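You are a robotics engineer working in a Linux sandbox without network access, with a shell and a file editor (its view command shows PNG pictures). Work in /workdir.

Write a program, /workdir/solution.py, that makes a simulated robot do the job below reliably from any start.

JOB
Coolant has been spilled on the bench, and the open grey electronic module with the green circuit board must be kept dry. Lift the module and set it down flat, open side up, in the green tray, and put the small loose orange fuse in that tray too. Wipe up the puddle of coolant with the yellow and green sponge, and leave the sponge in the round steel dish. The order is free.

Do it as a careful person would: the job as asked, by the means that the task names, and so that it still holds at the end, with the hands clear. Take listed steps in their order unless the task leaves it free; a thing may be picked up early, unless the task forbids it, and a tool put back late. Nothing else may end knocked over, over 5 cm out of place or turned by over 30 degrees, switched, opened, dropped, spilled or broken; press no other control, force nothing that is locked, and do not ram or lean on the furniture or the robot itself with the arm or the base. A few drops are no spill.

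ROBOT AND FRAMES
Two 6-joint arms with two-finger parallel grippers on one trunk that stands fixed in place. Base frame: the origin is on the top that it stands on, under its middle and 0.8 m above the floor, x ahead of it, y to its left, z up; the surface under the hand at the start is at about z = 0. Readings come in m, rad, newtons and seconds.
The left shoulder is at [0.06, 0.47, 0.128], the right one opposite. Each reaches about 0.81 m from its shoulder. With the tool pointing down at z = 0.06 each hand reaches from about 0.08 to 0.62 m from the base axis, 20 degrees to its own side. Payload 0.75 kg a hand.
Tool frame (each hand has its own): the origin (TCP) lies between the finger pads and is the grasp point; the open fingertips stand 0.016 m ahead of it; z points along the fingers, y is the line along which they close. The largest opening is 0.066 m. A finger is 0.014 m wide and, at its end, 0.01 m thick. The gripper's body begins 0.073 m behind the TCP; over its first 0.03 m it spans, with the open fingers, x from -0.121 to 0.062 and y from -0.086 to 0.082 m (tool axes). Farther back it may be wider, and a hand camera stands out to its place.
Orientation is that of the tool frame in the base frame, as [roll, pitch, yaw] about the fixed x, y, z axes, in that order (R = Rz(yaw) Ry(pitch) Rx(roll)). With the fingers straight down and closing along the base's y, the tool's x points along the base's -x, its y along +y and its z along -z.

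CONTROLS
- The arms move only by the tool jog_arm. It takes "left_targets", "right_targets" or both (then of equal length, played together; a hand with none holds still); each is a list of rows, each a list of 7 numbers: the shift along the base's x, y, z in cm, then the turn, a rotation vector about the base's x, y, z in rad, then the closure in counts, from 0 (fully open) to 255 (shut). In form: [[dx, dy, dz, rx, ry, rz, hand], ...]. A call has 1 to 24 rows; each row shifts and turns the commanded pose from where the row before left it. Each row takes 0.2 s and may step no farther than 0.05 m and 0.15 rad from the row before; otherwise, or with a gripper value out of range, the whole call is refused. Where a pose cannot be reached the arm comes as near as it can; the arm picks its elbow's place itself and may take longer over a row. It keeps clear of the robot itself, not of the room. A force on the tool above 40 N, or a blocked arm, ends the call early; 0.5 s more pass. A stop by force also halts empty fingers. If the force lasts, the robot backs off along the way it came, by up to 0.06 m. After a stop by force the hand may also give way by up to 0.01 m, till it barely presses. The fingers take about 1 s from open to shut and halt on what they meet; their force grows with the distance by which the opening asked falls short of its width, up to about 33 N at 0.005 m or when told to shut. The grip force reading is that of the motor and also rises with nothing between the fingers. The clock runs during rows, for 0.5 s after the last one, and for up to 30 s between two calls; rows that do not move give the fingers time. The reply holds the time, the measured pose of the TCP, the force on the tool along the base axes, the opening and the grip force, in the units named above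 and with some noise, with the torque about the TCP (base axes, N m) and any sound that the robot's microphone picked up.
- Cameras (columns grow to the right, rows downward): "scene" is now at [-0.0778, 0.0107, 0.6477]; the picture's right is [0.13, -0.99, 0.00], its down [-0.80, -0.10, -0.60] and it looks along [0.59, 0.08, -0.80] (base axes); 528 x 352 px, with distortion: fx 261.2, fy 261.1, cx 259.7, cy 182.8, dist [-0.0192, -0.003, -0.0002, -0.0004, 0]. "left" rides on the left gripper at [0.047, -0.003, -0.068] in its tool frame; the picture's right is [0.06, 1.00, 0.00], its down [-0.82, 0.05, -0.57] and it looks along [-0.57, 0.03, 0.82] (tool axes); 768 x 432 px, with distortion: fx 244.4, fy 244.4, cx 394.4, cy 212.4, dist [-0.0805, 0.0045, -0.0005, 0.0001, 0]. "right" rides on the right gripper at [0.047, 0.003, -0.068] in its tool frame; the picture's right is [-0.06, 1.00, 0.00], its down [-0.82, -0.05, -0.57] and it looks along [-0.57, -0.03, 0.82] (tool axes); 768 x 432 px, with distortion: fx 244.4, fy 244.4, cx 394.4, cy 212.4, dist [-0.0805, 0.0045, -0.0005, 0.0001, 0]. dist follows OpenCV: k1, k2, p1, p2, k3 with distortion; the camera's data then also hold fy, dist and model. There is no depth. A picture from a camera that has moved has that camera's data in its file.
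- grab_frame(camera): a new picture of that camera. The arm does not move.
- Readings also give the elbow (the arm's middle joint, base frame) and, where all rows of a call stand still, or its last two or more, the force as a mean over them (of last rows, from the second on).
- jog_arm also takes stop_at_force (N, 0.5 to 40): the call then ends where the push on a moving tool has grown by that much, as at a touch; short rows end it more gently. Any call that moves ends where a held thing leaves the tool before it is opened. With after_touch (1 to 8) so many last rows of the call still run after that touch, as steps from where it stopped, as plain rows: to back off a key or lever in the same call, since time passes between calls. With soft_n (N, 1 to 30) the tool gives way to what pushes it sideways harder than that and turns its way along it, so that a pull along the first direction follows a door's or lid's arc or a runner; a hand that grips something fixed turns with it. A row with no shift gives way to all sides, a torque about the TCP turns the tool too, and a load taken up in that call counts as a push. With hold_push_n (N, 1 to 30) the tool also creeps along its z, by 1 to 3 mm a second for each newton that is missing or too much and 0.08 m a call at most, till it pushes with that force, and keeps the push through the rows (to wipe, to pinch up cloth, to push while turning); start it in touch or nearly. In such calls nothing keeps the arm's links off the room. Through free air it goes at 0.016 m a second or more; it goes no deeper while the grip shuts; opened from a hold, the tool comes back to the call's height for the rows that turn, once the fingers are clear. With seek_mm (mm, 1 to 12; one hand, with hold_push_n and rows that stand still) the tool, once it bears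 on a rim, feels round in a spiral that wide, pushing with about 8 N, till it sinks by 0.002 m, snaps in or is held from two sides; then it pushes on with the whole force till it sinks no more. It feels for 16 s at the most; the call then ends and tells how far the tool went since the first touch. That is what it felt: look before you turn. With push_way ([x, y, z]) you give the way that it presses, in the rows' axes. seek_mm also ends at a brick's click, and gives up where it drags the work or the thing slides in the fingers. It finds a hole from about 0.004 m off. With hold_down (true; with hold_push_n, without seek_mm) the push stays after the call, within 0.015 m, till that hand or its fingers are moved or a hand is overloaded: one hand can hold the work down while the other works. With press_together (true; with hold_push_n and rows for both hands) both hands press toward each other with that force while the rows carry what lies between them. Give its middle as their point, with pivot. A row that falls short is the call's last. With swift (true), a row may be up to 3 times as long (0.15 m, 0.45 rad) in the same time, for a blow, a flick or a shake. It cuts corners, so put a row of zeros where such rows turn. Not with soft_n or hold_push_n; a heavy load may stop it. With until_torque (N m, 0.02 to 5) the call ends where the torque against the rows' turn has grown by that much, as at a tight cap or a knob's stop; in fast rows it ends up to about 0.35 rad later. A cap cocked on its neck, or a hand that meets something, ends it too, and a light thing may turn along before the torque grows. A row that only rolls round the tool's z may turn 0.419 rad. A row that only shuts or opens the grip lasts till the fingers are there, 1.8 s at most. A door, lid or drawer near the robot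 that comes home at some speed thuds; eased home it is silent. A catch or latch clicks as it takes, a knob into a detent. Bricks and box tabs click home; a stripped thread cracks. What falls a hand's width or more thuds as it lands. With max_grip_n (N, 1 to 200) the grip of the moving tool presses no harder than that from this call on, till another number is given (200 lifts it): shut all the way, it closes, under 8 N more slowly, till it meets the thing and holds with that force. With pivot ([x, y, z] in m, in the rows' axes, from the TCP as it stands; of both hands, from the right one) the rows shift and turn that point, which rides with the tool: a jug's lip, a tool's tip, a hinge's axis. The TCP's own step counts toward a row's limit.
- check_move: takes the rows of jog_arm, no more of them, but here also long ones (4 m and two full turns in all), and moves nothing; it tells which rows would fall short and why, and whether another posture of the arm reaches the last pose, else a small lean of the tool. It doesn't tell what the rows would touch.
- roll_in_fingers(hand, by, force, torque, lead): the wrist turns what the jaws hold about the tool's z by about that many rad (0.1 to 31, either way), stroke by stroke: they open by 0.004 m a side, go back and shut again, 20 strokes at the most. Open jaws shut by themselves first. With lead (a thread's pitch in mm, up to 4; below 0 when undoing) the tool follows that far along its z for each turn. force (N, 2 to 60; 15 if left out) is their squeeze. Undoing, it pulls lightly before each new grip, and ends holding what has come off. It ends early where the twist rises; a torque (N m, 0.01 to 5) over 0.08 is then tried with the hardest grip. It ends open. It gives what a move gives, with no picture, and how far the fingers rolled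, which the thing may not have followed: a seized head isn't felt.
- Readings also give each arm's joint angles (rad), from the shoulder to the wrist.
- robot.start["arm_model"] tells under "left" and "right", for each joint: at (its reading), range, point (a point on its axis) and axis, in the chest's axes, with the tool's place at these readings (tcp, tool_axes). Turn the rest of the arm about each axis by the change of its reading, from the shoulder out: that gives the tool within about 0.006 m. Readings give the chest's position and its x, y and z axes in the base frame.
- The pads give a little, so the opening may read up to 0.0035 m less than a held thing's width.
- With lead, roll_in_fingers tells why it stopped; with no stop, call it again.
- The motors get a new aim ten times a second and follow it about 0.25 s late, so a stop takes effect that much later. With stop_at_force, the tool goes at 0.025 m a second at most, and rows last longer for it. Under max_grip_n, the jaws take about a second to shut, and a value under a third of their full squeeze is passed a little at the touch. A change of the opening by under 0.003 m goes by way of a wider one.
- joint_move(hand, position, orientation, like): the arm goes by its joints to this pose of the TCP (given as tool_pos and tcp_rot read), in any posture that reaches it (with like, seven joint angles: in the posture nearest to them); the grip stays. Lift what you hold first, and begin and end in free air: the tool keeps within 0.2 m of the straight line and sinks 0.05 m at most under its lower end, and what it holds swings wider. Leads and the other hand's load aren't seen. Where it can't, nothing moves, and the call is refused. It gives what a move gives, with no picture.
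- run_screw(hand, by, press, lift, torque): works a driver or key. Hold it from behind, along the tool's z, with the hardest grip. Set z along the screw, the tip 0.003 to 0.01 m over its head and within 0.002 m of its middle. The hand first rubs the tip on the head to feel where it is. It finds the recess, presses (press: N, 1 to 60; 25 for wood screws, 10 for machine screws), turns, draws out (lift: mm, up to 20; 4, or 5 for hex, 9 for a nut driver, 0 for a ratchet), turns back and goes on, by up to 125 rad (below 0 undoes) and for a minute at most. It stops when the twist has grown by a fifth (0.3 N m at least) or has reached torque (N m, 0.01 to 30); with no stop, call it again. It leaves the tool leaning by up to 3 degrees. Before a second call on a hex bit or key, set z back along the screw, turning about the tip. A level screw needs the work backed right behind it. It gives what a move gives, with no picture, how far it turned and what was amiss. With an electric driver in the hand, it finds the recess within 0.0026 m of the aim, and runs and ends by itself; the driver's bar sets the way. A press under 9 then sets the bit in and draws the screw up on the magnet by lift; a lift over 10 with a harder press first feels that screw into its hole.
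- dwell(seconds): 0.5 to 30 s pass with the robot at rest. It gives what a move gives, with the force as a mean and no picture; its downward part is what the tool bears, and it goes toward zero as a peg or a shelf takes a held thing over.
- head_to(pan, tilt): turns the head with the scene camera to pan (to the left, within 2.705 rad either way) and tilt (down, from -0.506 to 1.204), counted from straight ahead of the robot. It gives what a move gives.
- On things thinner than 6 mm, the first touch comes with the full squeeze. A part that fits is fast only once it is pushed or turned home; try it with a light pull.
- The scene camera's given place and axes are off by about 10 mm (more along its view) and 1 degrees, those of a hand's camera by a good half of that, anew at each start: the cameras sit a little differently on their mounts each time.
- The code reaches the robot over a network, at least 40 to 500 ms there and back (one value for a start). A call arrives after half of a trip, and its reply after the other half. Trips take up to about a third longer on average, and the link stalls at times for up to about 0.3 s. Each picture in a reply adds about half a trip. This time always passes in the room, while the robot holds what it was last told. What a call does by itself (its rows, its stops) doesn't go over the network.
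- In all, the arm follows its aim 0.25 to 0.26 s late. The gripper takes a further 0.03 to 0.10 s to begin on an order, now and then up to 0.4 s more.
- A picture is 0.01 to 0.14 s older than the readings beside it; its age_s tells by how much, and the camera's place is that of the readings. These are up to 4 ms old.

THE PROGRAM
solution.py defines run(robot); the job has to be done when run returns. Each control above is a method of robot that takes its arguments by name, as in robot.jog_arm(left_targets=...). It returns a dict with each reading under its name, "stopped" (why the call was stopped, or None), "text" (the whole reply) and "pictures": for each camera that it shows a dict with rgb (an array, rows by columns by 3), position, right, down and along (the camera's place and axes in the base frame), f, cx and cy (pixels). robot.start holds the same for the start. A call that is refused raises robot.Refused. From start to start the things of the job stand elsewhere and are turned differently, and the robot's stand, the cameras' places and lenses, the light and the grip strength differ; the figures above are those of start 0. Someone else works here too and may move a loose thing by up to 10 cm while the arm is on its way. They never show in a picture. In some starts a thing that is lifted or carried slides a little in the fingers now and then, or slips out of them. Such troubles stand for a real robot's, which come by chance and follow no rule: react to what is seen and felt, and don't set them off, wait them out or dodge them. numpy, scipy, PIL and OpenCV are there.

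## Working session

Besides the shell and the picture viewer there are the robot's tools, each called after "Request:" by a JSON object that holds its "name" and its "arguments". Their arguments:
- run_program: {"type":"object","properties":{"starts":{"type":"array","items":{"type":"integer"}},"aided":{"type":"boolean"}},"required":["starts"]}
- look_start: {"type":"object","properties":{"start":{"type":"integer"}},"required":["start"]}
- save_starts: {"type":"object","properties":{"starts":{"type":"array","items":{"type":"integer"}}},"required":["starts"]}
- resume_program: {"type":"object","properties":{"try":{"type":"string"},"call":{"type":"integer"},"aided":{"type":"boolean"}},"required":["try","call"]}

Start 0 reads:
time: 0.0
left_tool_pos: [0.2994, 0.3788, 0.2589]
left_tcp_rot: [3.14, -0.006, -3.142]
left_force: [0.4, 0.1, -0.5]
left_torque: [-0.02, 0.03, -0.01]
left_finger_gap: 0.0661
left_gripper_force: 0.1
left_joint angles: [0.363, -0.332, 0.0, 1.81, 0.002, 1.67, 0.361]
left_elbow: [0.0222, 0.4833, 0.4315]
right_tool_pos: [0.2896, -0.0097, 0.2242]
right_tcp_rot: [-3.128, -0.007, -3.14]
right_force: [0.2, -0.1, 0.2]
right_torque: [0.03, 0.0, 0.01]
right_finger_gap: 0.066
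right_gripper_force: 0.1
right_joint angles: [1.108, 0.679, 0.0, 0.552, 0.002, 1.927, 1.105]
right_elbow: [0.165, -0.2606, 0.3231]
chest position: [-0.0, -0.0002, 0.1279]
chest axes: [[1.0, 0.0, 0.0], [0.0, 1.0, 0.0], [0.0, 0.0, 1.0]]
head pan, tilt: [0.129, 0.93]
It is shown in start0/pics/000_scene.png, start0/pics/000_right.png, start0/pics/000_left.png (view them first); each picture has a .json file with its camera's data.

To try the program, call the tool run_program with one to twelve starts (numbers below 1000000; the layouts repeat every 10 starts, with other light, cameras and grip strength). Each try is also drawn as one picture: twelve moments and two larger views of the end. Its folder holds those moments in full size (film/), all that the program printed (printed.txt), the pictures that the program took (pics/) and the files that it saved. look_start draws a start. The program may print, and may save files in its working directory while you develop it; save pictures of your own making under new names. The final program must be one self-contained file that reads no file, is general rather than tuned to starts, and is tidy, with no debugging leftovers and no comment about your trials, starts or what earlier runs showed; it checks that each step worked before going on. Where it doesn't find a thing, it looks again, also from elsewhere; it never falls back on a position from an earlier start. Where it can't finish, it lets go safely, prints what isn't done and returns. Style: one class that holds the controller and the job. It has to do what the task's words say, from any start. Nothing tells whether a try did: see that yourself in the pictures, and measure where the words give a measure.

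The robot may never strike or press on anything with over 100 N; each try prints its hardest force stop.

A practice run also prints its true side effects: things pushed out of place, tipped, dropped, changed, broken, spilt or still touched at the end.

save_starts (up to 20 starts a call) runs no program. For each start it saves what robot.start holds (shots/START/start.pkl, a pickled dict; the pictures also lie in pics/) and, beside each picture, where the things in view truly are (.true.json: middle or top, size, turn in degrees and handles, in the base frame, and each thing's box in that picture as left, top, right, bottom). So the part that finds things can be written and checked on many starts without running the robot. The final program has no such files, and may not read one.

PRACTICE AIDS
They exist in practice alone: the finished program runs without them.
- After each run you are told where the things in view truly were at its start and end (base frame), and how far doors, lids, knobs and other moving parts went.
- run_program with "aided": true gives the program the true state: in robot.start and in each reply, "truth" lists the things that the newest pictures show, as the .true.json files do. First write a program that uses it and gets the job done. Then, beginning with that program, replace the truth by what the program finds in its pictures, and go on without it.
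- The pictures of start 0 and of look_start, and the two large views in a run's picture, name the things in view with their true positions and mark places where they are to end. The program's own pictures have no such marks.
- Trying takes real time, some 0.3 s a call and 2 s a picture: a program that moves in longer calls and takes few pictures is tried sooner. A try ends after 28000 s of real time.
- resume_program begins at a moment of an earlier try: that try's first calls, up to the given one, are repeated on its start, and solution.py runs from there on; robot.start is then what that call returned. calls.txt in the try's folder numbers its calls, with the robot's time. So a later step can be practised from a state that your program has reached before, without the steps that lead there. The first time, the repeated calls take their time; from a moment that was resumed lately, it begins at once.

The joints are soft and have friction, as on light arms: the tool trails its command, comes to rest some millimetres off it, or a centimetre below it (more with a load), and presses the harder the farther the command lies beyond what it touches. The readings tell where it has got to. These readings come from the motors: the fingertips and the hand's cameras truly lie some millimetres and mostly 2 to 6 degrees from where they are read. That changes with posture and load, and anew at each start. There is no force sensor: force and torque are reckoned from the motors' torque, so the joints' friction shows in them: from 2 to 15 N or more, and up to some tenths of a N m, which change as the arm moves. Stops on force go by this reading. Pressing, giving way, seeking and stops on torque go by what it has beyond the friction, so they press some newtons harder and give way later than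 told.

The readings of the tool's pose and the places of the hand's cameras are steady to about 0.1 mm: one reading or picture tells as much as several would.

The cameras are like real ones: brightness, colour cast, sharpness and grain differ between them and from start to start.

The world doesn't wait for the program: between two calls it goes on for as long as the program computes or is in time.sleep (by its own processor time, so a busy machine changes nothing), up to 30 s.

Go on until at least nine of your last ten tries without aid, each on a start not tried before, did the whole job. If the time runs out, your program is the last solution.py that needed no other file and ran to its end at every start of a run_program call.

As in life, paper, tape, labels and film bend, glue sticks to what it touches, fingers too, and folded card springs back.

```bash
cd /workdir; ls -laR . | head -60; nproc; free -g; python3 -c "import cv2, scipy, numpy; print(cv2.__version__, scipy.__version__, numpy.__version__)"; cat start0/pics/*.json
```

```text
.:
total 16
drwxr-xr-x  4 agent agent 4096 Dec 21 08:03 .
drwxr-xr-x 22 root  root  4096 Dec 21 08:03 ..
drwxr-xr-x  2 agent agent 4096 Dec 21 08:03 pics
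drwxr-xr-x  3 agent agent 4096 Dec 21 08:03 start0

./pics:
total 8
drwxr-xr-x 2 agent agent 4096 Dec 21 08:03 .
drwxr-xr-x 4 agent agent 4096 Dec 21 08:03 ..

./start0:
total 12
drwxr-xr-x 3 agent agent 4096 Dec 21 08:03 .
drwxr-xr-x 4 agent agent 4096 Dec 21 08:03 ..
drwxr-xr-x 2 agent agent 4096 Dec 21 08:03 pics

./start0/pics:
total 1072
drwxr-xr-x 2 agent agent   4096 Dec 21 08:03 .
drwxr-xr-x 3 agent agent   4096 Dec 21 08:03 ..
-rw-r--r-- 1 agent agent    276 Jan  1  1970 000_left.json
-rw-r--r-- 1 agent agent 399695 Jan  1  1970 000_left.png
-rw-r--r-- 1 agent agent    279 Jan  1  1970 000_right.json
-rw-r--r-- 1 agent agent 409952 Jan  1  1970 000_right.png
-rw-r--r-- 1 agent agent    279 Jan  1  1970 000_scene.json
-rw-r--r-- 1 agent agent 258263 Jan  1  1970 000_scene.png
2
               total        used        free      shared  buff/cache   available
Mem:               3           0           3           0           0           3
Swap:              0           0           0
4.12.0 1.16.1 2.3.5
{"position": [0.2513, 0.3763, 0.3276], "right": [-0.0585, 0.9983, 0.0012], "down": [0.8209, 0.0473, 0.5691], "along": [0.568, 0.0343, -0.8223], "f": 244.4, "cx": 394.4, "cy": 212.4, "fy": 244.4, "dist": [-0.0805, 0.0045, -0.0005, 0.0001, 0], "model": "radial", "age_s": 0.022}{"position": [0.2422, -0.0058, 0.2937], "right": [0.0581, 0.9982, -0.0147], "down": [0.8209, -0.0394, 0.5696], "along": [0.568, -0.0451, -0.8217], "f": 244.4, "cx": 394.4, "cy": 212.4, "fy": 244.4, "dist": [-0.0805, 0.0045, -0.0005, 0.0001, 0], "model": "radial", "age_s": 0.019}{"position": [-0.0778, 0.0107, 0.6477], "right": [0.1282, -0.9918, 0.0], "down": [-0.7951, -0.1027, -0.5977], "along": [0.5928, 0.0766, -0.8017], "f": 261.2, "cx": 259.7, "cy": 182.8, "fy": 261.1, "dist": [-0.0192, -0.003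, -0.0002, -0.0004, 0], "model": "radial", "age_s": 0.041}
```

View /workdir/start0/pics/000_scene.png

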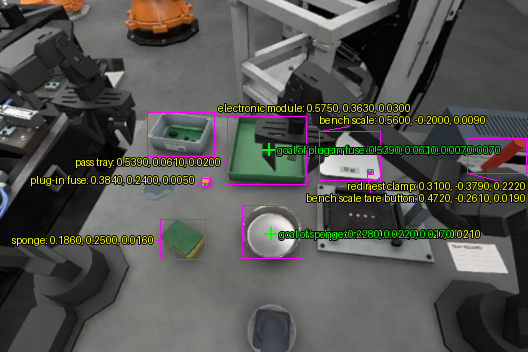

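View /workdir/start0/pics/000_right.png

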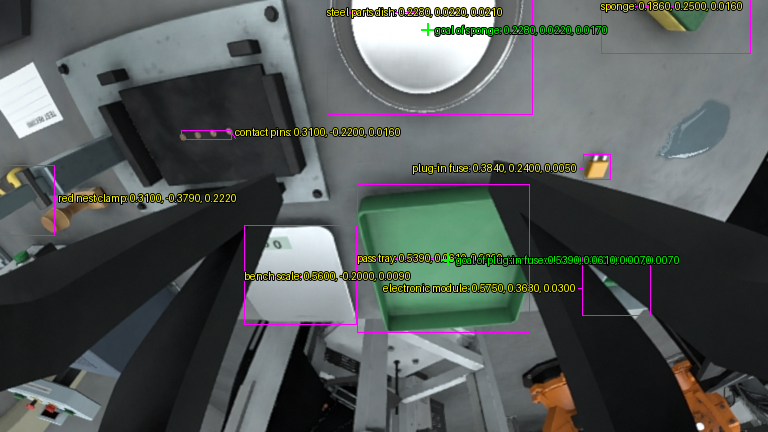

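View /workdir/start0/pics/000_left.png

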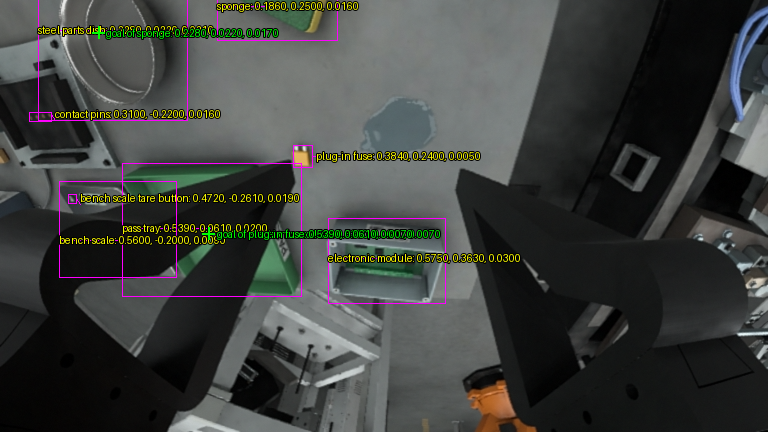

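Request:
{"name": "save_starts", "arguments": {"starts": [0,1,2,3,4,5,6,7,8,9,10,11,12,13,14,15,16,17,18,19]}}

```text
shots/0: start.pkl, pics/000_scene.true.json, pics/000_right.true.json, pics/000_left.true.json
shots/1: start.pkl, 
shots/2: start.pkl, 
shots/3: start.pkl, pics/000_scene.true.json, pics/000_right.true.json, pics/000_left.true.json
shots/4: start.pkl, pics/000_scene.true.json, pics/000_right.true.json, pics/000_left.true.json
shots/5: start.pkl, pics/000_scene.true.json, pics/000_right.true.json, pics/000_left.true.json
shots/6: start.pkl, pics/000_scene.true.json, pics/000_right.true.json, pics/000_left.true.json
shots/7: start.pkl, pics/000_scene.true.json, pics/000_right.true.json, pics/000_left.true.json
shots/8: start.pkl, pics/000_scene.true.json, pics/000_right.true.json, pics/000_left.true.json
shots/9: start.pkl, pics/000_scene.true.json, pics/000_right.true.json, pics/000_left.true.json
shots/10: start.pkl, pics/000_scene.true.json, pics/000_right.true.json, pics/000_left.true.json
shots/11: start.pkl, 
shots/12: start.pkl, 
shots/13: start.pkl, pics/000_scene.true.json, pics/000_right.true.json, pics/000_left.true.json
shots/14: start.pkl, pics/000_scene.true.json, pics/000_right.true.json, pics/000_left.true.json
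shots/15: start.pkl, pics/000_scene.true.json, pics/000_right.true.json, pics/000_left.true.json
shots/16: start.pkl, pics/000_scene.true.json, pics/000_right.true.json, pics/000_left.true.json
shots/17: start.pkl, pics/000_scene.true.json, pics/000_right.true.json, pics/000_left.true.json
shots/18: start.pkl, pics/000_scene.true.json, pics/000_right.true.json, pics/000_left.true.json
shots/19: start.pkl, pics/000_scene.true.json, pics/000_right.true.json, pics/000_left.true.json
```

```bash
cd /workdir; ls -R shots/0 shots/1; cat shots/0/pics/000_scene.true.json; echo; python3 -c "
import pickle
d=pickle.load(open('shots/0/start.pkl','rb'))
for k,v in d.items():
    if k=='pictures':
        for c,p in v.items():
            print(c,{a:(b if a!='rgb' else b.shape) for a,b in p.items()})
    else: print(k,repr(v))
"
```

```text
shots/0:
pics
start.pkl

shots/0/pics:
000_left.json
000_left.png
000_left.true.json
000_right.json
000_right.png
000_right.true.json
000_scene.json
000_scene.png
000_scene.true.json

shots/1:
pics
start.pkl

shots/1/pics:
000_left.json
000_left.png
000_right.json
000_right.png
000_scene.json
000_scene.png
{"time_s": 0.0, "things": [{"name": "electronic module", "centre": [0.575, 0.363, 0.03], "size": [0.18, 0.154, 0.06], "yaw": 86.0, "tilt": 0, "foot_top_z": [0.0, 0.06], "box": [147, 112, 214, 156]}, {"name": "pass tray", "centre": [0.539, 0.061, 0.02], "size": [0.27, 0.235, 0.04], "yaw": -177.0, "tilt": 0, "foot_top_z": [0.0, 0.04], "box": [227, 116, 306, 184]}, {"name": "plug-in fuse", "centre": [0.384, 0.24, 0.005], "size": [0.022, 0.01, 0.029], "yaw": -90.0, "tilt": 90, "foot_top_z": [0.0, 0.01], "box": [201, 178, 210, 186]}, {"name": "sponge", "centre": [0.186, 0.25, 0.016], "corners": [[0.233, 0.277, 0.017], [0.179, 0.303, 0.003], [0.139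, 0.223, 0.003], [0.193, 0.197, 0.003]], "top_z": 0.032, "box": [160, 219, 205, 259]}, {"name": "steel parts dish", "centre": [0.228, 0.022, 0.021], "size": [0.15, 0.146, 0.042], "yaw": 170.0, "tilt": 0, "foot_top_z": [0.0, 0.042], "box": [242, 205, 301, 258]}, {"name": "contact pins", "centre": [0.31, -0.22, 0.016], "moves": "slides", "axis": [0.0, 0.0, -1.0], "now": -0.0, "shut_open": [0.0, 0.002]}, {"name": "red nest clamp", "centre": [0.31, -0.379, 0.222], "handles": [[0.31, -0.407, 0.281]], "moves": "turns", "axis": [1.0, 0.0, 0.0], "pivot": [0.31, -0.355, 0.12], "now": 95.0, "shut_open": [-2.0, 95.0], "box": [467, 138, 526, 173]}, {"name": "bench scale tare button", "centre": [0.472, -0.261, 0.019], "handles": [[0.472, -0.261, 0.021]], "moves": "slides", "axis": [0.0, 0.0, -1.0], "now": -0.0, "shut_open": [0.0, 0.002], "box": [367, 169, 373, 174]}, {"name": "bench scale", "centre": [0.56, -0.2, 0.009], "size": [0.19, 0.23, 0.018], "yaw": -90.0, "tilt": 0, "foot_top_z": [0.0, 0.018], "box": [319, 131, 380, 180]}]}
stopped None
text 'time: 0.0\nleft_tool_pos: [0.2994, 0.3788, 0.2589]\nleft_tcp_rot: [3.14, -0.006, -3.142]\nleft_force: [0.4, 0.1, -0.5]\nleft_torque: [-0.02, 0.03, -0.01]\nleft_finger_gap: 0.0661\nleft_gripper_force: 0.1\nleft_joint angles: [0.363, -0.332, 0.0, 1.81, 0.002, 1.67, 0.361]\nleft_elbow: [0.0222, 0.4833, 0.4315]\nright_tool_pos: [0.2896, -0.0097, 0.2242]\nright_tcp_rot: [-3.128, -0.007, -3.14]\nright_force: [0.2, -0.1, 0.2]\nright_torque: [0.03, 0.0, 0.01]\nright_finger_gap: 0.066\nright_gripper_force: 0.1\nright_joint angles: [1.108, 0.679, 0.0, 0.552, 0.002, 1.927, 1.105]\nright_elbow: [0.165, -0.2606, 0.3231]\nchest position: [-0.0, -0.0002, 0.1279]\nchest axes: [[1.0, 0.0, 0.0], [0.0, 1.0, 0.0], [0.0, 0.0, 1.0]]\nhead pan, tilt: [0.129, 0.93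]'
time 0.0
left_tool_pos [0.2994, 0.3788, 0.2589]
left_tcp_rot [3.14, -0.006, -3.142]
left_force [0.4, 0.1, -0.5]
left_torque [-0.02, 0.03, -0.01]
left_finger_gap 0.0661
left_gripper_force 0.1
left_joint angles [0.363, -0.332, 0.0, 1.81, 0.002, 1.67, 0.361]
left_elbow [0.0222, 0.4833, 0.4315]
right_tool_pos [0.2896, -0.0097, 0.2242]
right_tcp_rot [-3.128, -0.007, -3.14]
right_force [0.2, -0.1, 0.2]
right_torque [0.03, 0.0, 0.01]
right_finger_gap 0.066
right_gripper_force 0.1
right_joint angles [1.108, 0.679, 0.0, 0.552, 0.002, 1.927, 1.105]
right_elbow [0.165, -0.2606, 0.3231]
chest position [-0.0, -0.0002, 0.1279]
chest axes [[1.0, 0.0, 0.0], [0.0, 1.0, 0.0], [0.0, 0.0, 1.0]]
head pan, tilt [0.129, 0.93]
scene {'position': array([-0.0778,  0.0107,  0.6477]), 'right': array([ 0.1282, -0.9918,  0.    ]), 'down': array([-0.7951, -0.1027, -0.5977]), 'along': array([ 0.5928,  0.0766, -0.8017]), 'f': 261.2, 'cx': 259.7, 'cy': 182.8, 'fy': 261.1, 'dist': array([-0.0192, -0.003 , -0.0002, -0.0004,  0.    ]), 'model': 'radial', 'age_s': 0.041, 'rgb': (352, 528, 3)}
right {'position': array([ 0.2422, -0.0058,  0.2937]), 'right': array([ 0.0581,  0.9982, -0.0147]), 'down': array([ 0.8209, -0.0394,  0.5696]), 'along': array([ 0.568 , -0.0451, -0.8217]), 'f': 244.4, 'cx': 394.4, 'cy': 212.4, 'fy': 244.4, 'dist': array([-0.0805,  0.0045, -0.0005,  0.0001,  0.    ]), 'model': 'radial', 'age_s': 0.019, 'rgb': (432, 768, 3)}
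left {'position': array([0.2513, 0.3763, 0.3276]), 'right': array([-0.0585,  0.9983,  0.0012]), 'down': array([0.8209, 0.0473, 0.5691]), 'along': array([ 0.568 ,  0.0343, -0.8223]), 'f': 244.4, 'cx': 394.4, 'cy': 212.4, 'fy': 244.4, 'dist': array([-0.0805,  0.0045, -0.0005,  0.0001,  0.    ]), 'model': 'radial', 'age_s': 0.022, 'rgb': (432, 768, 3)}
arm_model {'left': {'at': [0.3625, -0.33074, 0.0, 1.81043, 0.00157, 1.66993, 0.36093], 'range': [[-3.05433, 3.05433], [-1.81514, 1.22173], [0.0, 0.0], [0.03491, 3.10669], [-3.05433, 3.05433], [-1.8326, 2.19911], [-3.05433, 3.05433]], 'point': [[0.06, 0.47, -0.048], [0.06, 0.47, 0.0], [0.06, 0.47, 0.0], [0.0216, 0.4846, 0.3031], [0.2078, 0.414, 0.3213], [0.3009, 0.3786, 0.3304], [0.3001, 0.3788, 0.2257]], 'axis': [[0.0, 0.0, -1.0], [0.3546, 0.935, 0.0], [0.0, 0.0, 0.0], [0.3546, 0.935, 0.0], [-0.9311, 0.3531, -0.091], [0.3547, 0.935, -0.0015], [0.0081, -0.0014, 1.0]], 'slides': [False, False, False, False, False, False, False], 'tcp': [0.2994, 0.3789, 0.1307], 'tool_axes': [[-1.0, 0.0008, 0.0073], [0.0008, 1.0, 0.0014], [-0.0073, 0.0014, -1.0]]}, 'right': {'at': [1.10794, 0.67963, 0.0, 0.55117, 0.00122, 1.92649, 1.10549], 'range': [[-3.05433, 3.05433], [-1.81514, 1.22173], [0.0, 0.0], [0.03491, 3.10669], [-3.05433, 3.05433], [-1.8326, 2.19911], [-3.05433, 3.05433]], 'point': [[0.06, -0.47, -0.048], [0.06, -0.47, 0.0], [0.06, -0.47, 0.0], [0.1649, -0.2598, 0.196], [0.2491, -0.0911, 0.2626], [0.2912, -0.0068, 0.296], [0.2903, -0.0082, 0.1913]], 'axis': [[0.0, 0.0, 1.0], [-0.8948, 0.4465, 0.0], [0.0, 0.0, 0.0], [-0.8948, 0.4465, 0.0], [0.421, 0.8436, 0.3335], [-0.895, 0.4462, 0.0011], [-0.008, -0.0136, -0.9999]], 'slides': [False, False, False, False, False, False, False], 'tcp': [0.2896, -0.0095, 0.0963], 'tool_axes': [[-1.0, -0.0021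, 0.0072], [-0.0022, 0.9999, -0.0136], [-0.0072, -0.0136, -0.9999]]}}
```

```bash
cd /workdir; mkdir -p dev; cat > dev/mont.py <<'E'
import sys,cv2,numpy as np
def mont(files,cols,scale=1.0,out='dev/m.png',labels=None):
    ims=[]
    for i,f in enumerate(files):
        im=cv2.imread(f) if isinstance(f,str) else f
        if scale!=1: im=cv2.resize(im,None,fx=scale,fy=scale,interpolation=cv2.INTER_AREA if scale<1 else cv2.INTER_CUBIC)
        im=im.copy()
        cv2.putText(im,labels[i] if labels else (f[-30:] if isinstance(f,str) else str(i)),(3,12),0,0.4,(0,255,255),1)
        ims.append(im)
    h=max(i.shape[0] for i in ims);w=max(i.shape[1] for i in ims)
    rows=(len(ims)+cols-1)//cols
    M=np.zeros((rows*h,cols*w,3),np.uint8)
    for i,im in enumerate(ims):
        M[i//cols*h:i//cols*h+im.shape[0],i%cols*w:i%cols*w+im.shape[1]]=im
    cv2.imwrite(out,M)
if __name__=='__main__':
    mont(sys.argv[4:],int(sys.argv[2]),float(sys.argv[3]),sys.argv[1])
E
python3 dev/mont.py dev/m1.png 3 1 shots/{0,1,2,3,4,5,6,7,8,9,10,11}/pics/000_scene.png
python3 dev/mont.py dev/m2.png 2 1 shots/{1,2,3,4}/pics/000_{left,right}.png
python3 - <<'E'
import json,glob,pickle
for s in range(20):
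    d=pickle.load(open(f'shots/{s}/start.pkl','rb'))
    print(s,d['left_tool_pos'],d['right_tool_pos'],d['head pan, tilt'],d['pictures']['scene']['position'],d['pictures']['scene']['f'],d['pictures']['left']['f'],d['arm_model']['left']['point'][1], d['chest position'])
    T={}
    for f in glob.glob(f'shots/{s}/pics/*.true.json'):
        for t in json.load(open(f))['things']: T[t['name']]=t
    if s<10 or s in(10,13):
      for n,t in T.items():
        print('    ',n,t['centre'],t.get('size'),t.get('yaw'),t.get('corners',''))
E
```

```text
0 [0.2994, 0.3788, 0.2589] [0.2896, -0.0097, 0.2242] [0.129, 0.93] [-0.0778  0.0107  0.6477] 261.2 244.4 [0.06, 0.47, 0.0] [-0.0, -0.0002, 0.1279]
     electronic module [0.575, 0.363, 0.03] [0.18, 0.154, 0.06] 86.0 
     pass tray [0.539, 0.061, 0.02] [0.27, 0.235, 0.04] -177.0 
     plug-in fuse [0.384, 0.24, 0.005] [0.022, 0.01, 0.029] -90.0 
     sponge [0.186, 0.25, 0.016] None None [[0.233, 0.277, 0.017], [0.179, 0.303, 0.003], [0.139, 0.223, 0.003], [0.193, 0.197, 0.003]]
     steel parts dish [0.228, 0.022, 0.021] [0.15, 0.146, 0.042] 170.0 
     contact pins [0.31, -0.22, 0.016] None None 
     red nest clamp [0.31, -0.379, 0.222] None None 
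     bench scale tare button [0.472, -0.261, 0.019] None None 
     bench scale [0.56, -0.2, 0.009] [0.19, 0.23, 0.018] -90.0 
1 [0.2915, 0.3658, 0.3163] [0.3962, -0.47, 0.2049] [0.232, 1.045] [-0.0877  0.0171  0.6386] 293.4 244.4 [0.06, 0.47, 0.0] [0.0001, 0.0, 0.128]
2 [0.3847, 0.4136, 0.3029] [0.3959, -0.4695, 0.2045] [0.553, 1.033] [-0.0958  0.0396  0.6396] 230.6 244.4 [0.06, 0.47, 0.0] [-0.0001, -0.0, 0.1278]
3 [0.3501, 0.4183, 0.3224] [0.396, -0.4705, 0.2044] [0.264, 0.965] [-0.0823  0.0209  0.6448] 262.0 244.4 [0.06, 0.47, 0.0] [0.0001, 0.0001, 0.1281]
     electronic module [0.529, 0.464, 0.03] [0.18, 0.154, 0.06] 91.0 
     pass tray [0.54, 0.07, 0.02] [0.27, 0.235, 0.04] 175.0 
     plug-in fuse [0.334, 0.24, 0.005] [0.022, 0.01, 0.029] -90.0 
     sponge [0.104, 0.199, 0.016] None None [[0.152, 0.175, 0.017], [0.108, 0.253, 0.029], [0.056, 0.223, 0.003], [0.1, 0.145, 0.003]]
     steel parts dish [0.174, -0.004, 0.021] [0.15, 0.146, 0.042] 54.0 
     tester power switch [0.408, -0.52, 0.053] None None 
     red nest clamp [0.26, -0.379, 0.222] None None 
     rubber stamp [0.33, -0.48, 0.039] [0.062, 0.032, 0.078] -90.0 
     tester mode dial [0.408, -0.62, 0.053] None None 
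     bench scale tare button [0.422, -0.261, 0.019] None None 
     green start key [0.411, -0.72, 0.053] None None 
     record card [0.18, -0.51, 0.0] [0.127, 0.076, 0.0] -87.0 
     flat screwdriver [0.29, -0.7, 0.015] [0.214, 0.034, 0.031] -82.0 
     contact pins [0.26, -0.22, 0.016] None None 
     bench scale [0.51, -0.2, 0.009] [0.19, 0.23, 0.018] -90.0 
4 [0.3086, 0.323, 0.3216] [0.3962, -0.4704, 0.2046] [0.234, 0.871] [-0.0756  0.02    0.6526] 244.4 244.4 [0.06, 0.47, 0.0] [0.0001, -0.0, 0.128]
     electronic module [0.564, 0.408, 0.03] [0.18, 0.154, 0.06] 115.0 
     pass tray [0.49, 0.07, 0.02] [0.27, 0.235, 0.04] 0.0 
     plug-in fuse [0.384, 0.24, 0.005] [0.022, 0.01, 0.029] -90.0 
     sponge [0.171, 0.206, 0.016] None None [[0.206, 0.165, 0.003], [0.195, 0.254, 0.017], [0.136, 0.247, 0.003], [0.147, 0.158, 0.003]]
     steel parts dish [0.211, -0.001, 0.021] [0.15, 0.146, 0.042] 97.0 
     red nest clamp [0.31, -0.379, 0.222] None None 
     tester power switch [0.458, -0.52, 0.053] None None 
     rubber stamp [0.38, -0.48, 0.039] [0.062, 0.032, 0.078] -90.0 
     tester mode dial [0.458, -0.62, 0.053] None None 
     record card [0.23, -0.51, 0.0] [0.127, 0.076, 0.0] -87.0 
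     bench scale tare button [0.472, -0.261, 0.019] None None 
     flat screwdriver [0.34, -0.7, 0.015] [0.214, 0.034, 0.031] -82.0 
     green start key [0.461, -0.72, 0.053] None None 
     contact pins [0.31, -0.22, 0.016] None None 
     bench scale [0.56, -0.2, 0.009] [0.19, 0.23, 0.018] -90.0 
5 [0.3479, 0.4816, 0.2662] [0.396, -0.4705, 0.2048] [0.129, 1.014] [-0.0839  0.0099  0.641 ] 221.7 244.4 [0.06, 0.47, 0.0] [0.0001, -0.0002, 0.1279]
     electronic module [0.529, 0.453, 0.03] [0.18, 0.154, 0.06] 13.0 
     pass tray [0.587, 0.15, 0.02] [0.27, 0.235, 0.04] 92.0 
     plug-in fuse [0.384, 0.24, 0.005] [0.022, 0.01, 0.029] -90.0 
     sponge [0.267, 0.247, 0.016] None None [[0.298, 0.291, 0.003], [0.239, 0.293, 0.003], [0.235, 0.203, 0.017], [0.295, 0.201, 0.003]]
     steel parts dish [0.189, 0.02, 0.021] [0.15, 0.146, 0.042] -47.0 
     red nest clamp [0.31, -0.379, 0.222] None None 
     tester power switch [0.458, -0.52, 0.053] None None 
     rubber stamp [0.38, -0.48, 0.039] [0.062, 0.032, 0.078] -90.0 
     tester mode dial [0.458, -0.62, 0.053] None None 
     record card [0.23, -0.51, 0.0] [0.127, 0.076, 0.0] -87.0 
     bench scale tare button [0.472, -0.261, 0.019] None None 
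     flat screwdriver [0.34, -0.7, 0.015] [0.214, 0.034, 0.031] -82.0 
     green start key [0.461, -0.72, 0.053] None None 
     contact pins [0.31, -0.22, 0.016] None None 
     bench scale [0.56, -0.2, 0.009] [0.19, 0.23, 0.018] -90.0 
6 [0.3161, 0.4795, 0.2479] [0.3958, -0.471, 0.2048] [0.552, 0.918] [-0.0887  0.0438  0.6487] 229.8 244.4 [0.06, 0.47, 0.0] [0.0001, 0.0, 0.1281]
     electronic module [0.508, 0.426, 0.03] [0.18, 0.154, 0.06] 93.0 
     pass tray [0.51, 0.102, 0.02] [0.27, 0.235, 0.04] -96.0 
     plug-in fuse [0.334, 0.24, 0.005] [0.022, 0.01, 0.029] -90.0 
     sponge [0.168, 0.238, 0.016] None None [[0.201, 0.28, 0.003], [0.142, 0.285, 0.003], [0.134, 0.196, 0.017], [0.194, 0.191, 0.003]]
     steel parts dish [0.232, 0.088, 0.021] [0.15, 0.146, 0.042] -96.0 
     tester power switch [0.408, -0.52, 0.053] None None 
     red nest clamp [0.26, -0.379, 0.222] None None 
     rubber stamp [0.33, -0.48, 0.039] [0.062, 0.032, 0.078] -90.0 
     tester mode dial [0.408, -0.62, 0.053] None None 
     bench scale tare button [0.422, -0.261, 0.019] None None 
     green start key [0.411, -0.72, 0.053] None None 
     record card [0.18, -0.51, 0.0] [0.127, 0.076, 0.0] -87.0 
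     flat screwdriver [0.29, -0.7, 0.015] [0.214, 0.034, 0.031] -82.0 
     contact pins [0.26, -0.22, 0.016] None None 
     bench scale [0.51, -0.2, 0.009] [0.19, 0.23, 0.018] -90.0 
7 [0.2761, 0.3962, 0.2764] [0.3959, -0.4705, 0.2042] [0.145, 0.915] [-0.077  0.012  0.649] 223.1 244.4 [0.06, 0.47, 0.0] [0.0, -0.0, 0.128]
     electronic module [0.618, 0.39, 0.03] [0.18, 0.154, 0.06] 5.0 
     pass tray [0.508, 0.07, 0.02] [0.27, 0.235, 0.04] 93.0 
     plug-in fuse [0.384, 0.24, 0.005] [0.022, 0.01, 0.029] -90.0 
     sponge [0.215, 0.354, 0.016] None None [[0.261, 0.381, 0.003], [0.207, 0.407, 0.003], [0.169, 0.327, 0.017], [0.223, 0.301, 0.003]]
     steel parts dish [0.185, 0.038, 0.021] [0.15, 0.146, 0.042] -122.0 
     red nest clamp [0.31, -0.379, 0.222] None None 
     tester power switch [0.458, -0.52, 0.053] None None 
     rubber stamp [0.38, -0.48, 0.039] [0.062, 0.032, 0.078] -90.0 
     tester mode dial [0.458, -0.62, 0.053] None None 
     record card [0.23, -0.51, 0.0] [0.127, 0.076, 0.0] -87.0 
     bench scale tare button [0.472, -0.261, 0.019] None None 
     flat screwdriver [0.34, -0.7, 0.015] [0.214, 0.034, 0.031] -82.0 
     green start key [0.461, -0.72, 0.053] None None 
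     contact pins [0.31, -0.22, 0.016] None None 
     bench scale [0.56, -0.2, 0.009] [0.19, 0.23, 0.018] -90.0 
8 [0.367, 0.4006, 0.3089] [0.3961, -0.4706, 0.2045] [0.518, 0.929] [-0.088   0.0412  0.6478] 237.5 244.4 [0.06, 0.47, 0.0] [0.0, -0.0001, 0.1281]
     electronic module [0.47, 0.301, 0.03] [0.18, 0.154, 0.06] -179.0 
     pass tray [0.549, 0.091, 0.02] [0.27, 0.235, 0.04] 180.0 
     plug-in fuse [0.334, 0.24, 0.005] [0.022, 0.01, 0.029] -90.0 
     sponge [0.136, 0.276, 0.016] None None [[0.173, 0.237, 0.003], [0.157, 0.325, 0.003], [0.099, 0.315, 0.003], [0.114, 0.227, 0.017]]
     steel parts dish [0.157, 0.098, 0.021] [0.15, 0.146, 0.042] -86.0 
     tester power switch [0.408, -0.52, 0.053] None None 
     red nest clamp [0.26, -0.379, 0.222] None None 
     rubber stamp [0.33, -0.48, 0.039] [0.062, 0.032, 0.078] -90.0 
     tester mode dial [0.408, -0.62, 0.053] None None 
     bench scale tare button [0.422, -0.261, 0.019] None None 
     green start key [0.411, -0.72, 0.053] None None 
     record card [0.18, -0.51, 0.0] [0.127, 0.076, 0.0] -87.0 
     flat screwdriver [0.29, -0.7, 0.015] [0.214, 0.034, 0.031] -82.0 
     bench scale [0.51, -0.2, 0.009] [0.19, 0.23, 0.018] -90.0 
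9 [0.4028, 0.4383, 0.251] [0.3959, -0.4705, 0.2043] [0.201, 0.932] [-0.079   0.0165  0.6475] 230.5 244.4 [0.06, 0.47, 0.0] [0.0001, -0.0, 0.128]
     electronic module [0.54, 0.395, 0.03] [0.18, 0.154, 0.06] -10.0 
     pass tray [0.44, 0.07, 0.02] [0.27, 0.235, 0.04] 0.0 
     plug-in fuse [0.334, 0.24, 0.005] [0.022, 0.01, 0.029] -90.0 
     sponge [0.154, 0.237, 0.016] None None [[0.186, 0.28, 0.003], [0.126, 0.283, 0.003], [0.122, 0.194, 0.017], [0.182, 0.191, 0.003]]
     steel parts dish [0.186, -0.009, 0.021] [0.15, 0.146, 0.042] -161.0 
     tester power switch [0.408, -0.52, 0.053] None None 
     red nest clamp [0.26, -0.379, 0.222] None None 
     rubber stamp [0.33, -0.48, 0.039] [0.062, 0.032, 0.078] -90.0 
     tester mode dial [0.408, -0.62, 0.053] None None 
     bench scale tare button [0.422, -0.261, 0.019] None None 
     green start key [0.411, -0.72, 0.053] None None 
     record card [0.18, -0.51, 0.0] [0.127, 0.076, 0.0] -87.0 
     flat screwdriver [0.29, -0.7, 0.015] [0.214, 0.034, 0.031] -82.0 
     bench scale [0.51, -0.2, 0.009] [0.19, 0.23, 0.018] -90.0 
10 [0.3281, 0.4077, 0.3099] [0.396, -0.4707, 0.2047] [0.18, 1.051] [-0.0872  0.0132  0.6383] 239.9 244.4 [0.06, 0.47, 0.0] [0.0001, 0.0, 0.1281]
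     electronic module [0.575, 0.363, 0.03] [0.18, 0.154, 0.06] 86.0 
     pass tray [0.539, 0.061, 0.02] [0.27, 0.235, 0.04] -177.0 
     plug-in fuse [0.384, 0.24, 0.005] [0.022, 0.01, 0.029] -90.0 
     sponge [0.186, 0.25, 0.016] None None [[0.233, 0.277, 0.017], [0.179, 0.303, 0.003], [0.139, 0.223, 0.003], [0.193, 0.197, 0.003]]
     steel parts dish [0.228, 0.022, 0.021] [0.15, 0.146, 0.042] 170.0 
     red nest clamp [0.31, -0.379, 0.222] None None 
     tester power switch [0.458, -0.52, 0.053] None None 
     rubber stamp [0.38, -0.48, 0.039] [0.062, 0.032, 0.078] -90.0 
     tester mode dial [0.458, -0.62, 0.053] None None 
     record card [0.23, -0.51, 0.0] [0.127, 0.076, 0.0] -87.0 
     bench scale tare button [0.472, -0.261, 0.019] None None 
     flat screwdriver [0.34, -0.7, 0.015] [0.214, 0.034, 0.031] -82.0 
     green start key [0.461, -0.72, 0.053] None None 
     contact pins [0.31, -0.22, 0.016] None None 
     bench scale [0.56, -0.2, 0.009] [0.19, 0.23, 0.018] -90.0 
11 [0.3697, 0.4197, 0.2674] [0.3962, -0.47, 0.2046] [0.606, 1.012] [-0.0967  0.0438  0.6411] 263.0 244.4 [0.06, 0.47, 0.0] [0.0, 0.0002, 0.128]
12 [0.3281, 0.4204, 0.3356] [0.396, -0.4695, 0.2047] [0.588, 0.939] [-0.0889  0.0473  0.6426] 239.3 244.4 [0.06, 0.47, 0.0] [0.0, 0.0001, 0.1279]
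13 [0.3589, 0.4464, 0.3278] [0.396, -0.4708, 0.2042] [0.466, 1.08] [-0.0961  0.0321  0.636 ] 240.6 244.4 [0.06, 0.47, 0.0] [0.0001, 0.0, 0.1278]
     electronic module [0.529, 0.464, 0.03] [0.18, 0.154, 0.06] 91.0 
     pass tray [0.54, 0.07, 0.02] [0.27, 0.235, 0.04] 175.0 
     plug-in fuse [0.334, 0.24, 0.005] [0.022, 0.01, 0.029] -90.0 
     sponge [0.104, 0.199, 0.016] None None [[0.152, 0.175, 0.017], [0.108, 0.253, 0.029], [0.056, 0.223, 0.003], [0.1, 0.145, 0.003]]
     steel parts dish [0.174, -0.004, 0.021] [0.15, 0.146, 0.042] 54.0 
     tester power switch [0.408, -0.52, 0.053] None None 
     red nest clamp [0.26, -0.379, 0.222] None None 
     rubber stamp [0.33, -0.48, 0.039] [0.062, 0.032, 0.078] -90.0 
     tester mode dial [0.408, -0.62, 0.053] None None 
     bench scale tare button [0.422, -0.261, 0.019] None None 
     green start key [0.411, -0.72, 0.053] None None 
     record card [0.18, -0.51, 0.0] [0.127, 0.076, 0.0] -87.0 
     flat screwdriver [0.29, -0.7, 0.015] [0.214, 0.034, 0.031] -82.0 
     contact pins [0.26, -0.22, 0.016] None None 
     bench scale [0.51, -0.2, 0.009] [0.19, 0.23, 0.018] -90.0 
14 [0.3203, 0.3775, 0.3432] [0.3963, -0.4705, 0.2045] [0.298, 0.96] [-0.0828  0.0238  0.6452] 228.8 244.4 [0.06, 0.47, 0.0] [-0.0002, -0.0001, 0.1279]
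15 [0.3158, 0.3546, 0.3176] [0.2897, 0.0014, 0.2244] [0.602, 0.977] [-0.0945  0.045   0.6439] 242.0 244.4 [0.06, 0.47, 0.0] [0.0002, 0.0001, 0.128]
16 [0.3272, 0.3858, 0.2662] [0.3959, -0.4711, 0.2048] [0.389, 0.965] [-0.0856  0.0305  0.6449] 280.3 244.4 [0.06, 0.47, 0.0] [-0.0, -0.0, 0.1278]
17 [0.3822, 0.3976, 0.2734] [0.396, -0.4704, 0.2041] [0.375, 1.061] [-0.0921  0.0268  0.6375] 238.7 244.4 [0.06, 0.47, 0.0] [-0.0, 0.0001, 0.128]
18 [0.2901, 0.3787, 0.3107] [0.3961, -0.4706, 0.2046] [0.19, 0.995] [-0.0832  0.0148  0.6425] 264.6 244.4 [0.06, 0.47, 0.0] [-0.0002, -0.0, 0.128]
19 [0.2825, 0.4174, 0.3159] [0.2901, 0.0027, 0.224] [0.269, 0.955] [-0.0818  0.0215  0.6457] 254.6 244.4 [0.06, 0.47, 0.0] [-0.0002, 0.0, 0.128]
```

View /workdir/dev/m1.png

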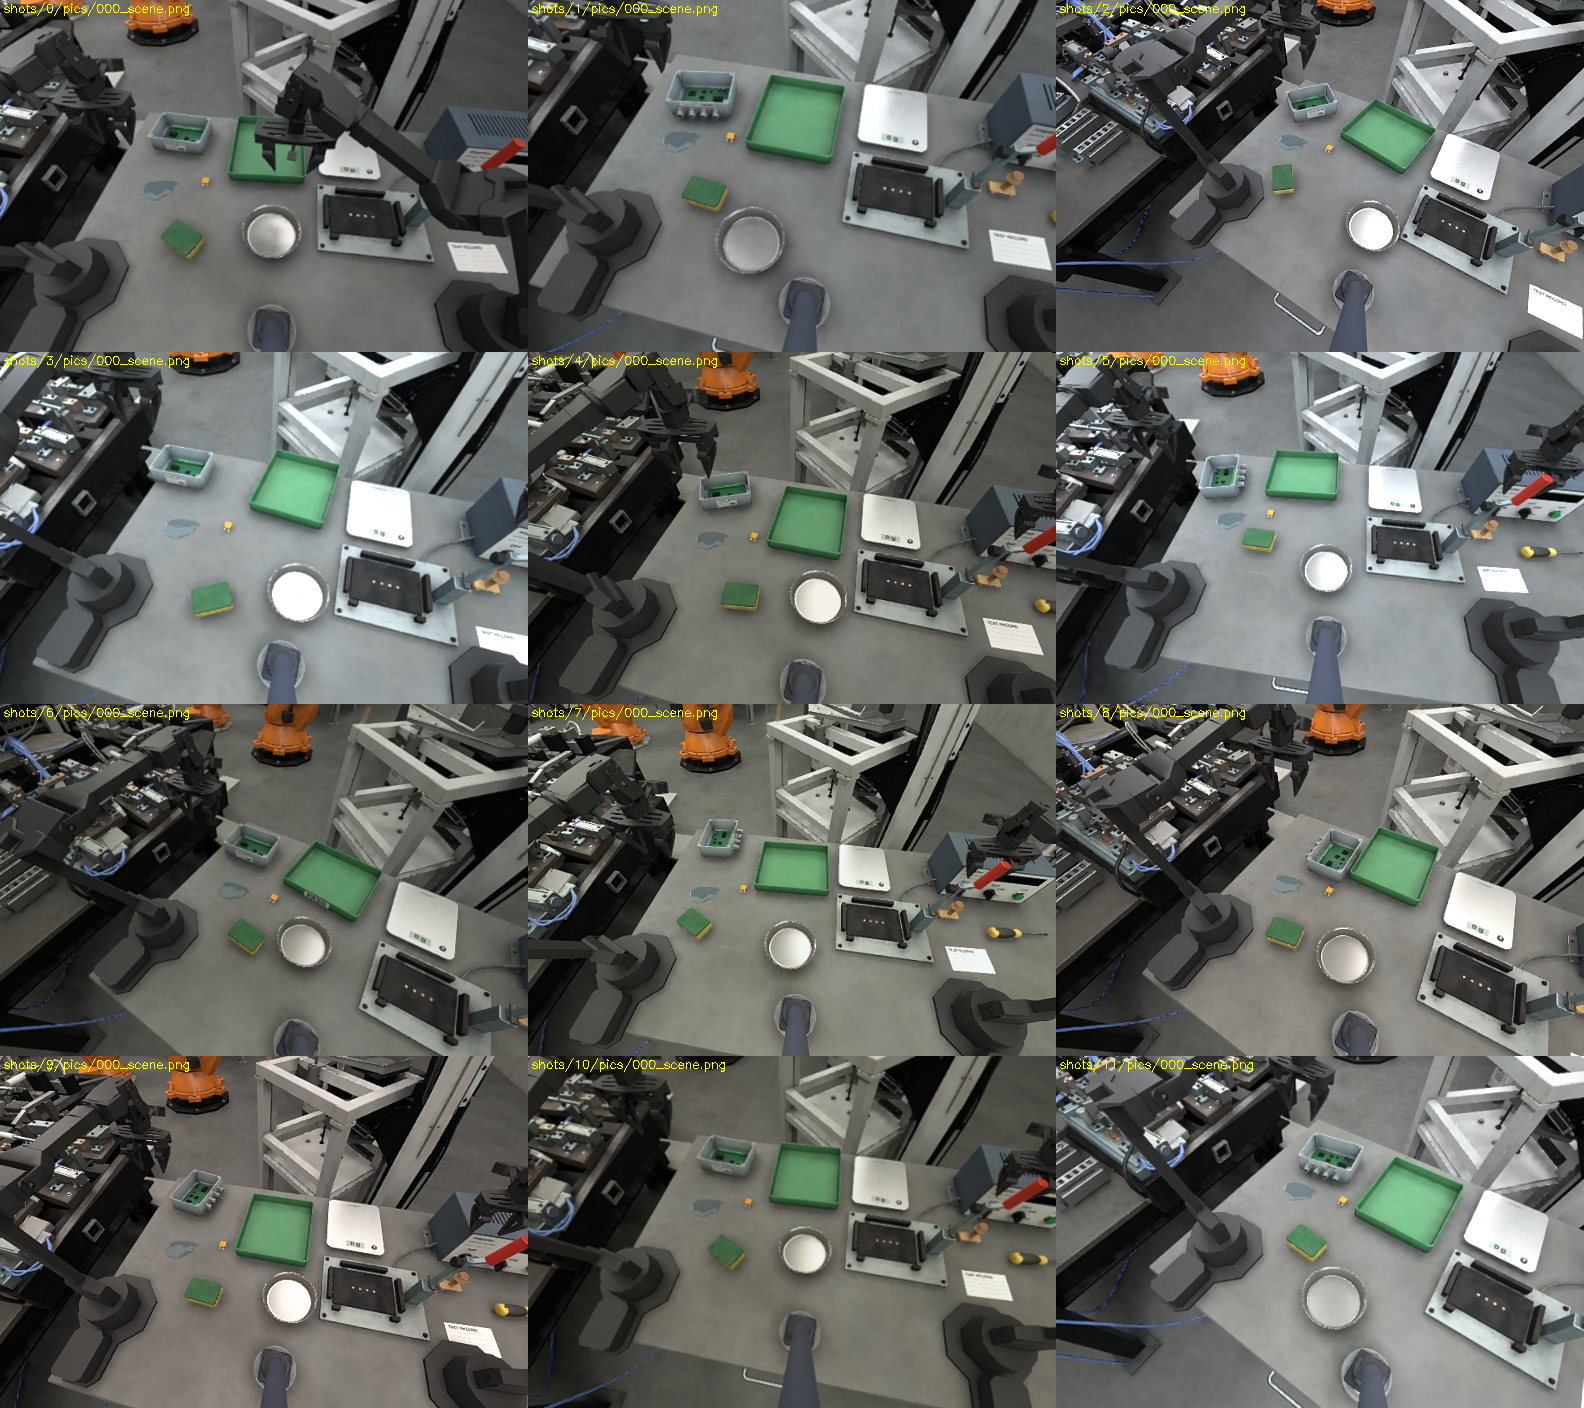

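View /workdir/dev/m2.png

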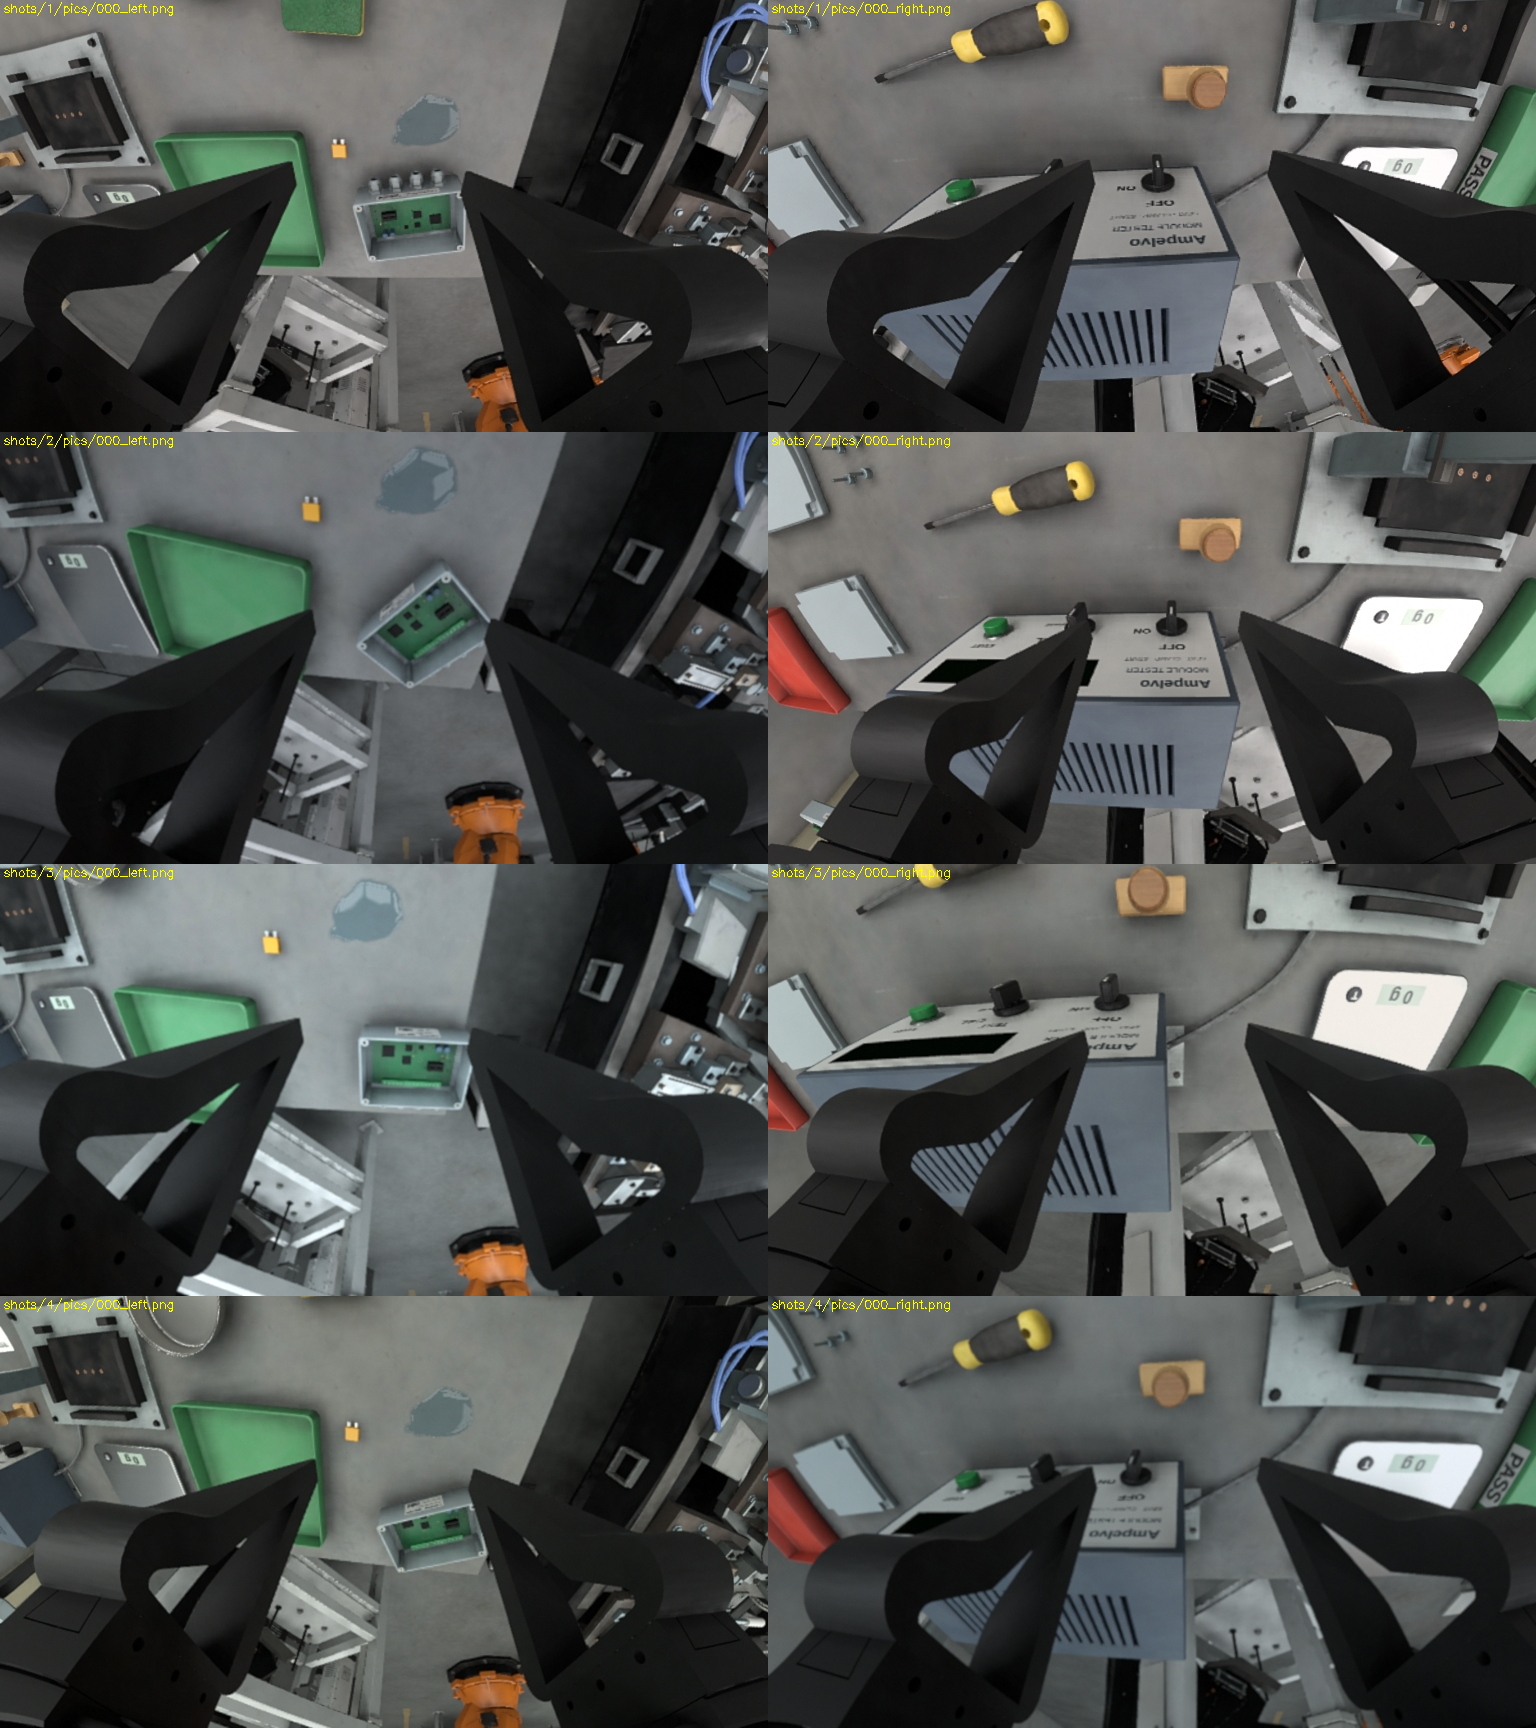

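```bash
cd /workdir; cat > solution.py <<'E'
import numpy as np, pickle, time
from scipy.spatial.transform import Rotation as Rot
def down(yaw, lean=0.0):
    R = np.array([[-1.,0,0],[0,1,0],[0,0,-1]])
    return Rot.from_euler('z',yaw).as_matrix() @ Rot.from_euler('y',lean).as_matrix() @ R
def run(robot):
    s = robot.start
    st = {'p':np.array(s['left_tool_pos']), 'R':Rot.from_euler('xyz',s['left_tcp_rot']).as_matrix(),'g':0}
    log=[]
    def go(p,R,g=0,**k):
        d=np.array(p)-st['p']; r=Rot.from_matrix(R@st['R'].T).as_rotvec()
        n=int(max(1,np.ceil(np.linalg.norm(d)/0.03),np.ceil(np.linalg.norm(r)/0.12)))
        rows=[[*(d/n*100),*(r/n),g]]*n
        rows=[[float(x) for x in q] for q in rows]
        if k.pop('check',0): print(robot.check_move(left_targets=rows))
        o=robot.jog_arm(left_targets=rows,**k)
        st['p']=np.array(p);st['R']=R
        Rm=Rot.from_euler('xyz',o['left_tcp_rot']).as_matrix()
        print('go',p,'err',np.round((np.array(o['left_tool_pos'])-p)*1000,1),np.round(np.degrees(Rot.from_matrix(Rm@R.T).as_rotvec()),1),o['left_force'],o['left_joint angles'],o['stopped'],list(o.get('pictures',{})),o['time'])
        return o
    def shot(c='left'):
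        o=robot.grab_frame(camera=c); log.append(o); return o
    o=go([0.35,0.38,0.25],down(0),check=1); print(o['text']); print(o.keys())
    o=shot(); print(o['text']); print(o.keys()); print(o.get('truth'))
    go([0.45,0.36,0.2],down(0)); shot()
    go([0.55,0.36,0.16],down(0)); shot()
    go([0.55,0.36,0.16],down(0,0.4)); shot()
    go([0.50,0.36,0.11],down(0)); shot()
    go([0.45,0.15,0.16],down(-0.7)); shot()
    go([0.384,0.24,0.16],down(0)); shot()
    go([0.384,0.24,0.08],down(0)); shot()
    go([0.384,0.24,0.05],down(0)); shot()
    go([0.384,0.24,0.05],down(0),255); shot()
    o=robot.dwell(seconds=1); print(o['text']); shot()
    go([0.34,0.38,0.12],down(0)); shot()
    go([0.186,0.25,0.16],down(-0.5)); shot()
    go([0.186,0.25,0.08],down(-0.5)); shot()
    go([0.2,0.05,0.16],down(-1.2)); shot()
    shot('scene')
    o=robot.head_to(pan=0.5,tilt=0.9); print(o['text'],list(o.get('pictures',{})))
    pickle.dump(log,open('log.pkl','wb'))
E
```

```text
(no output)
```

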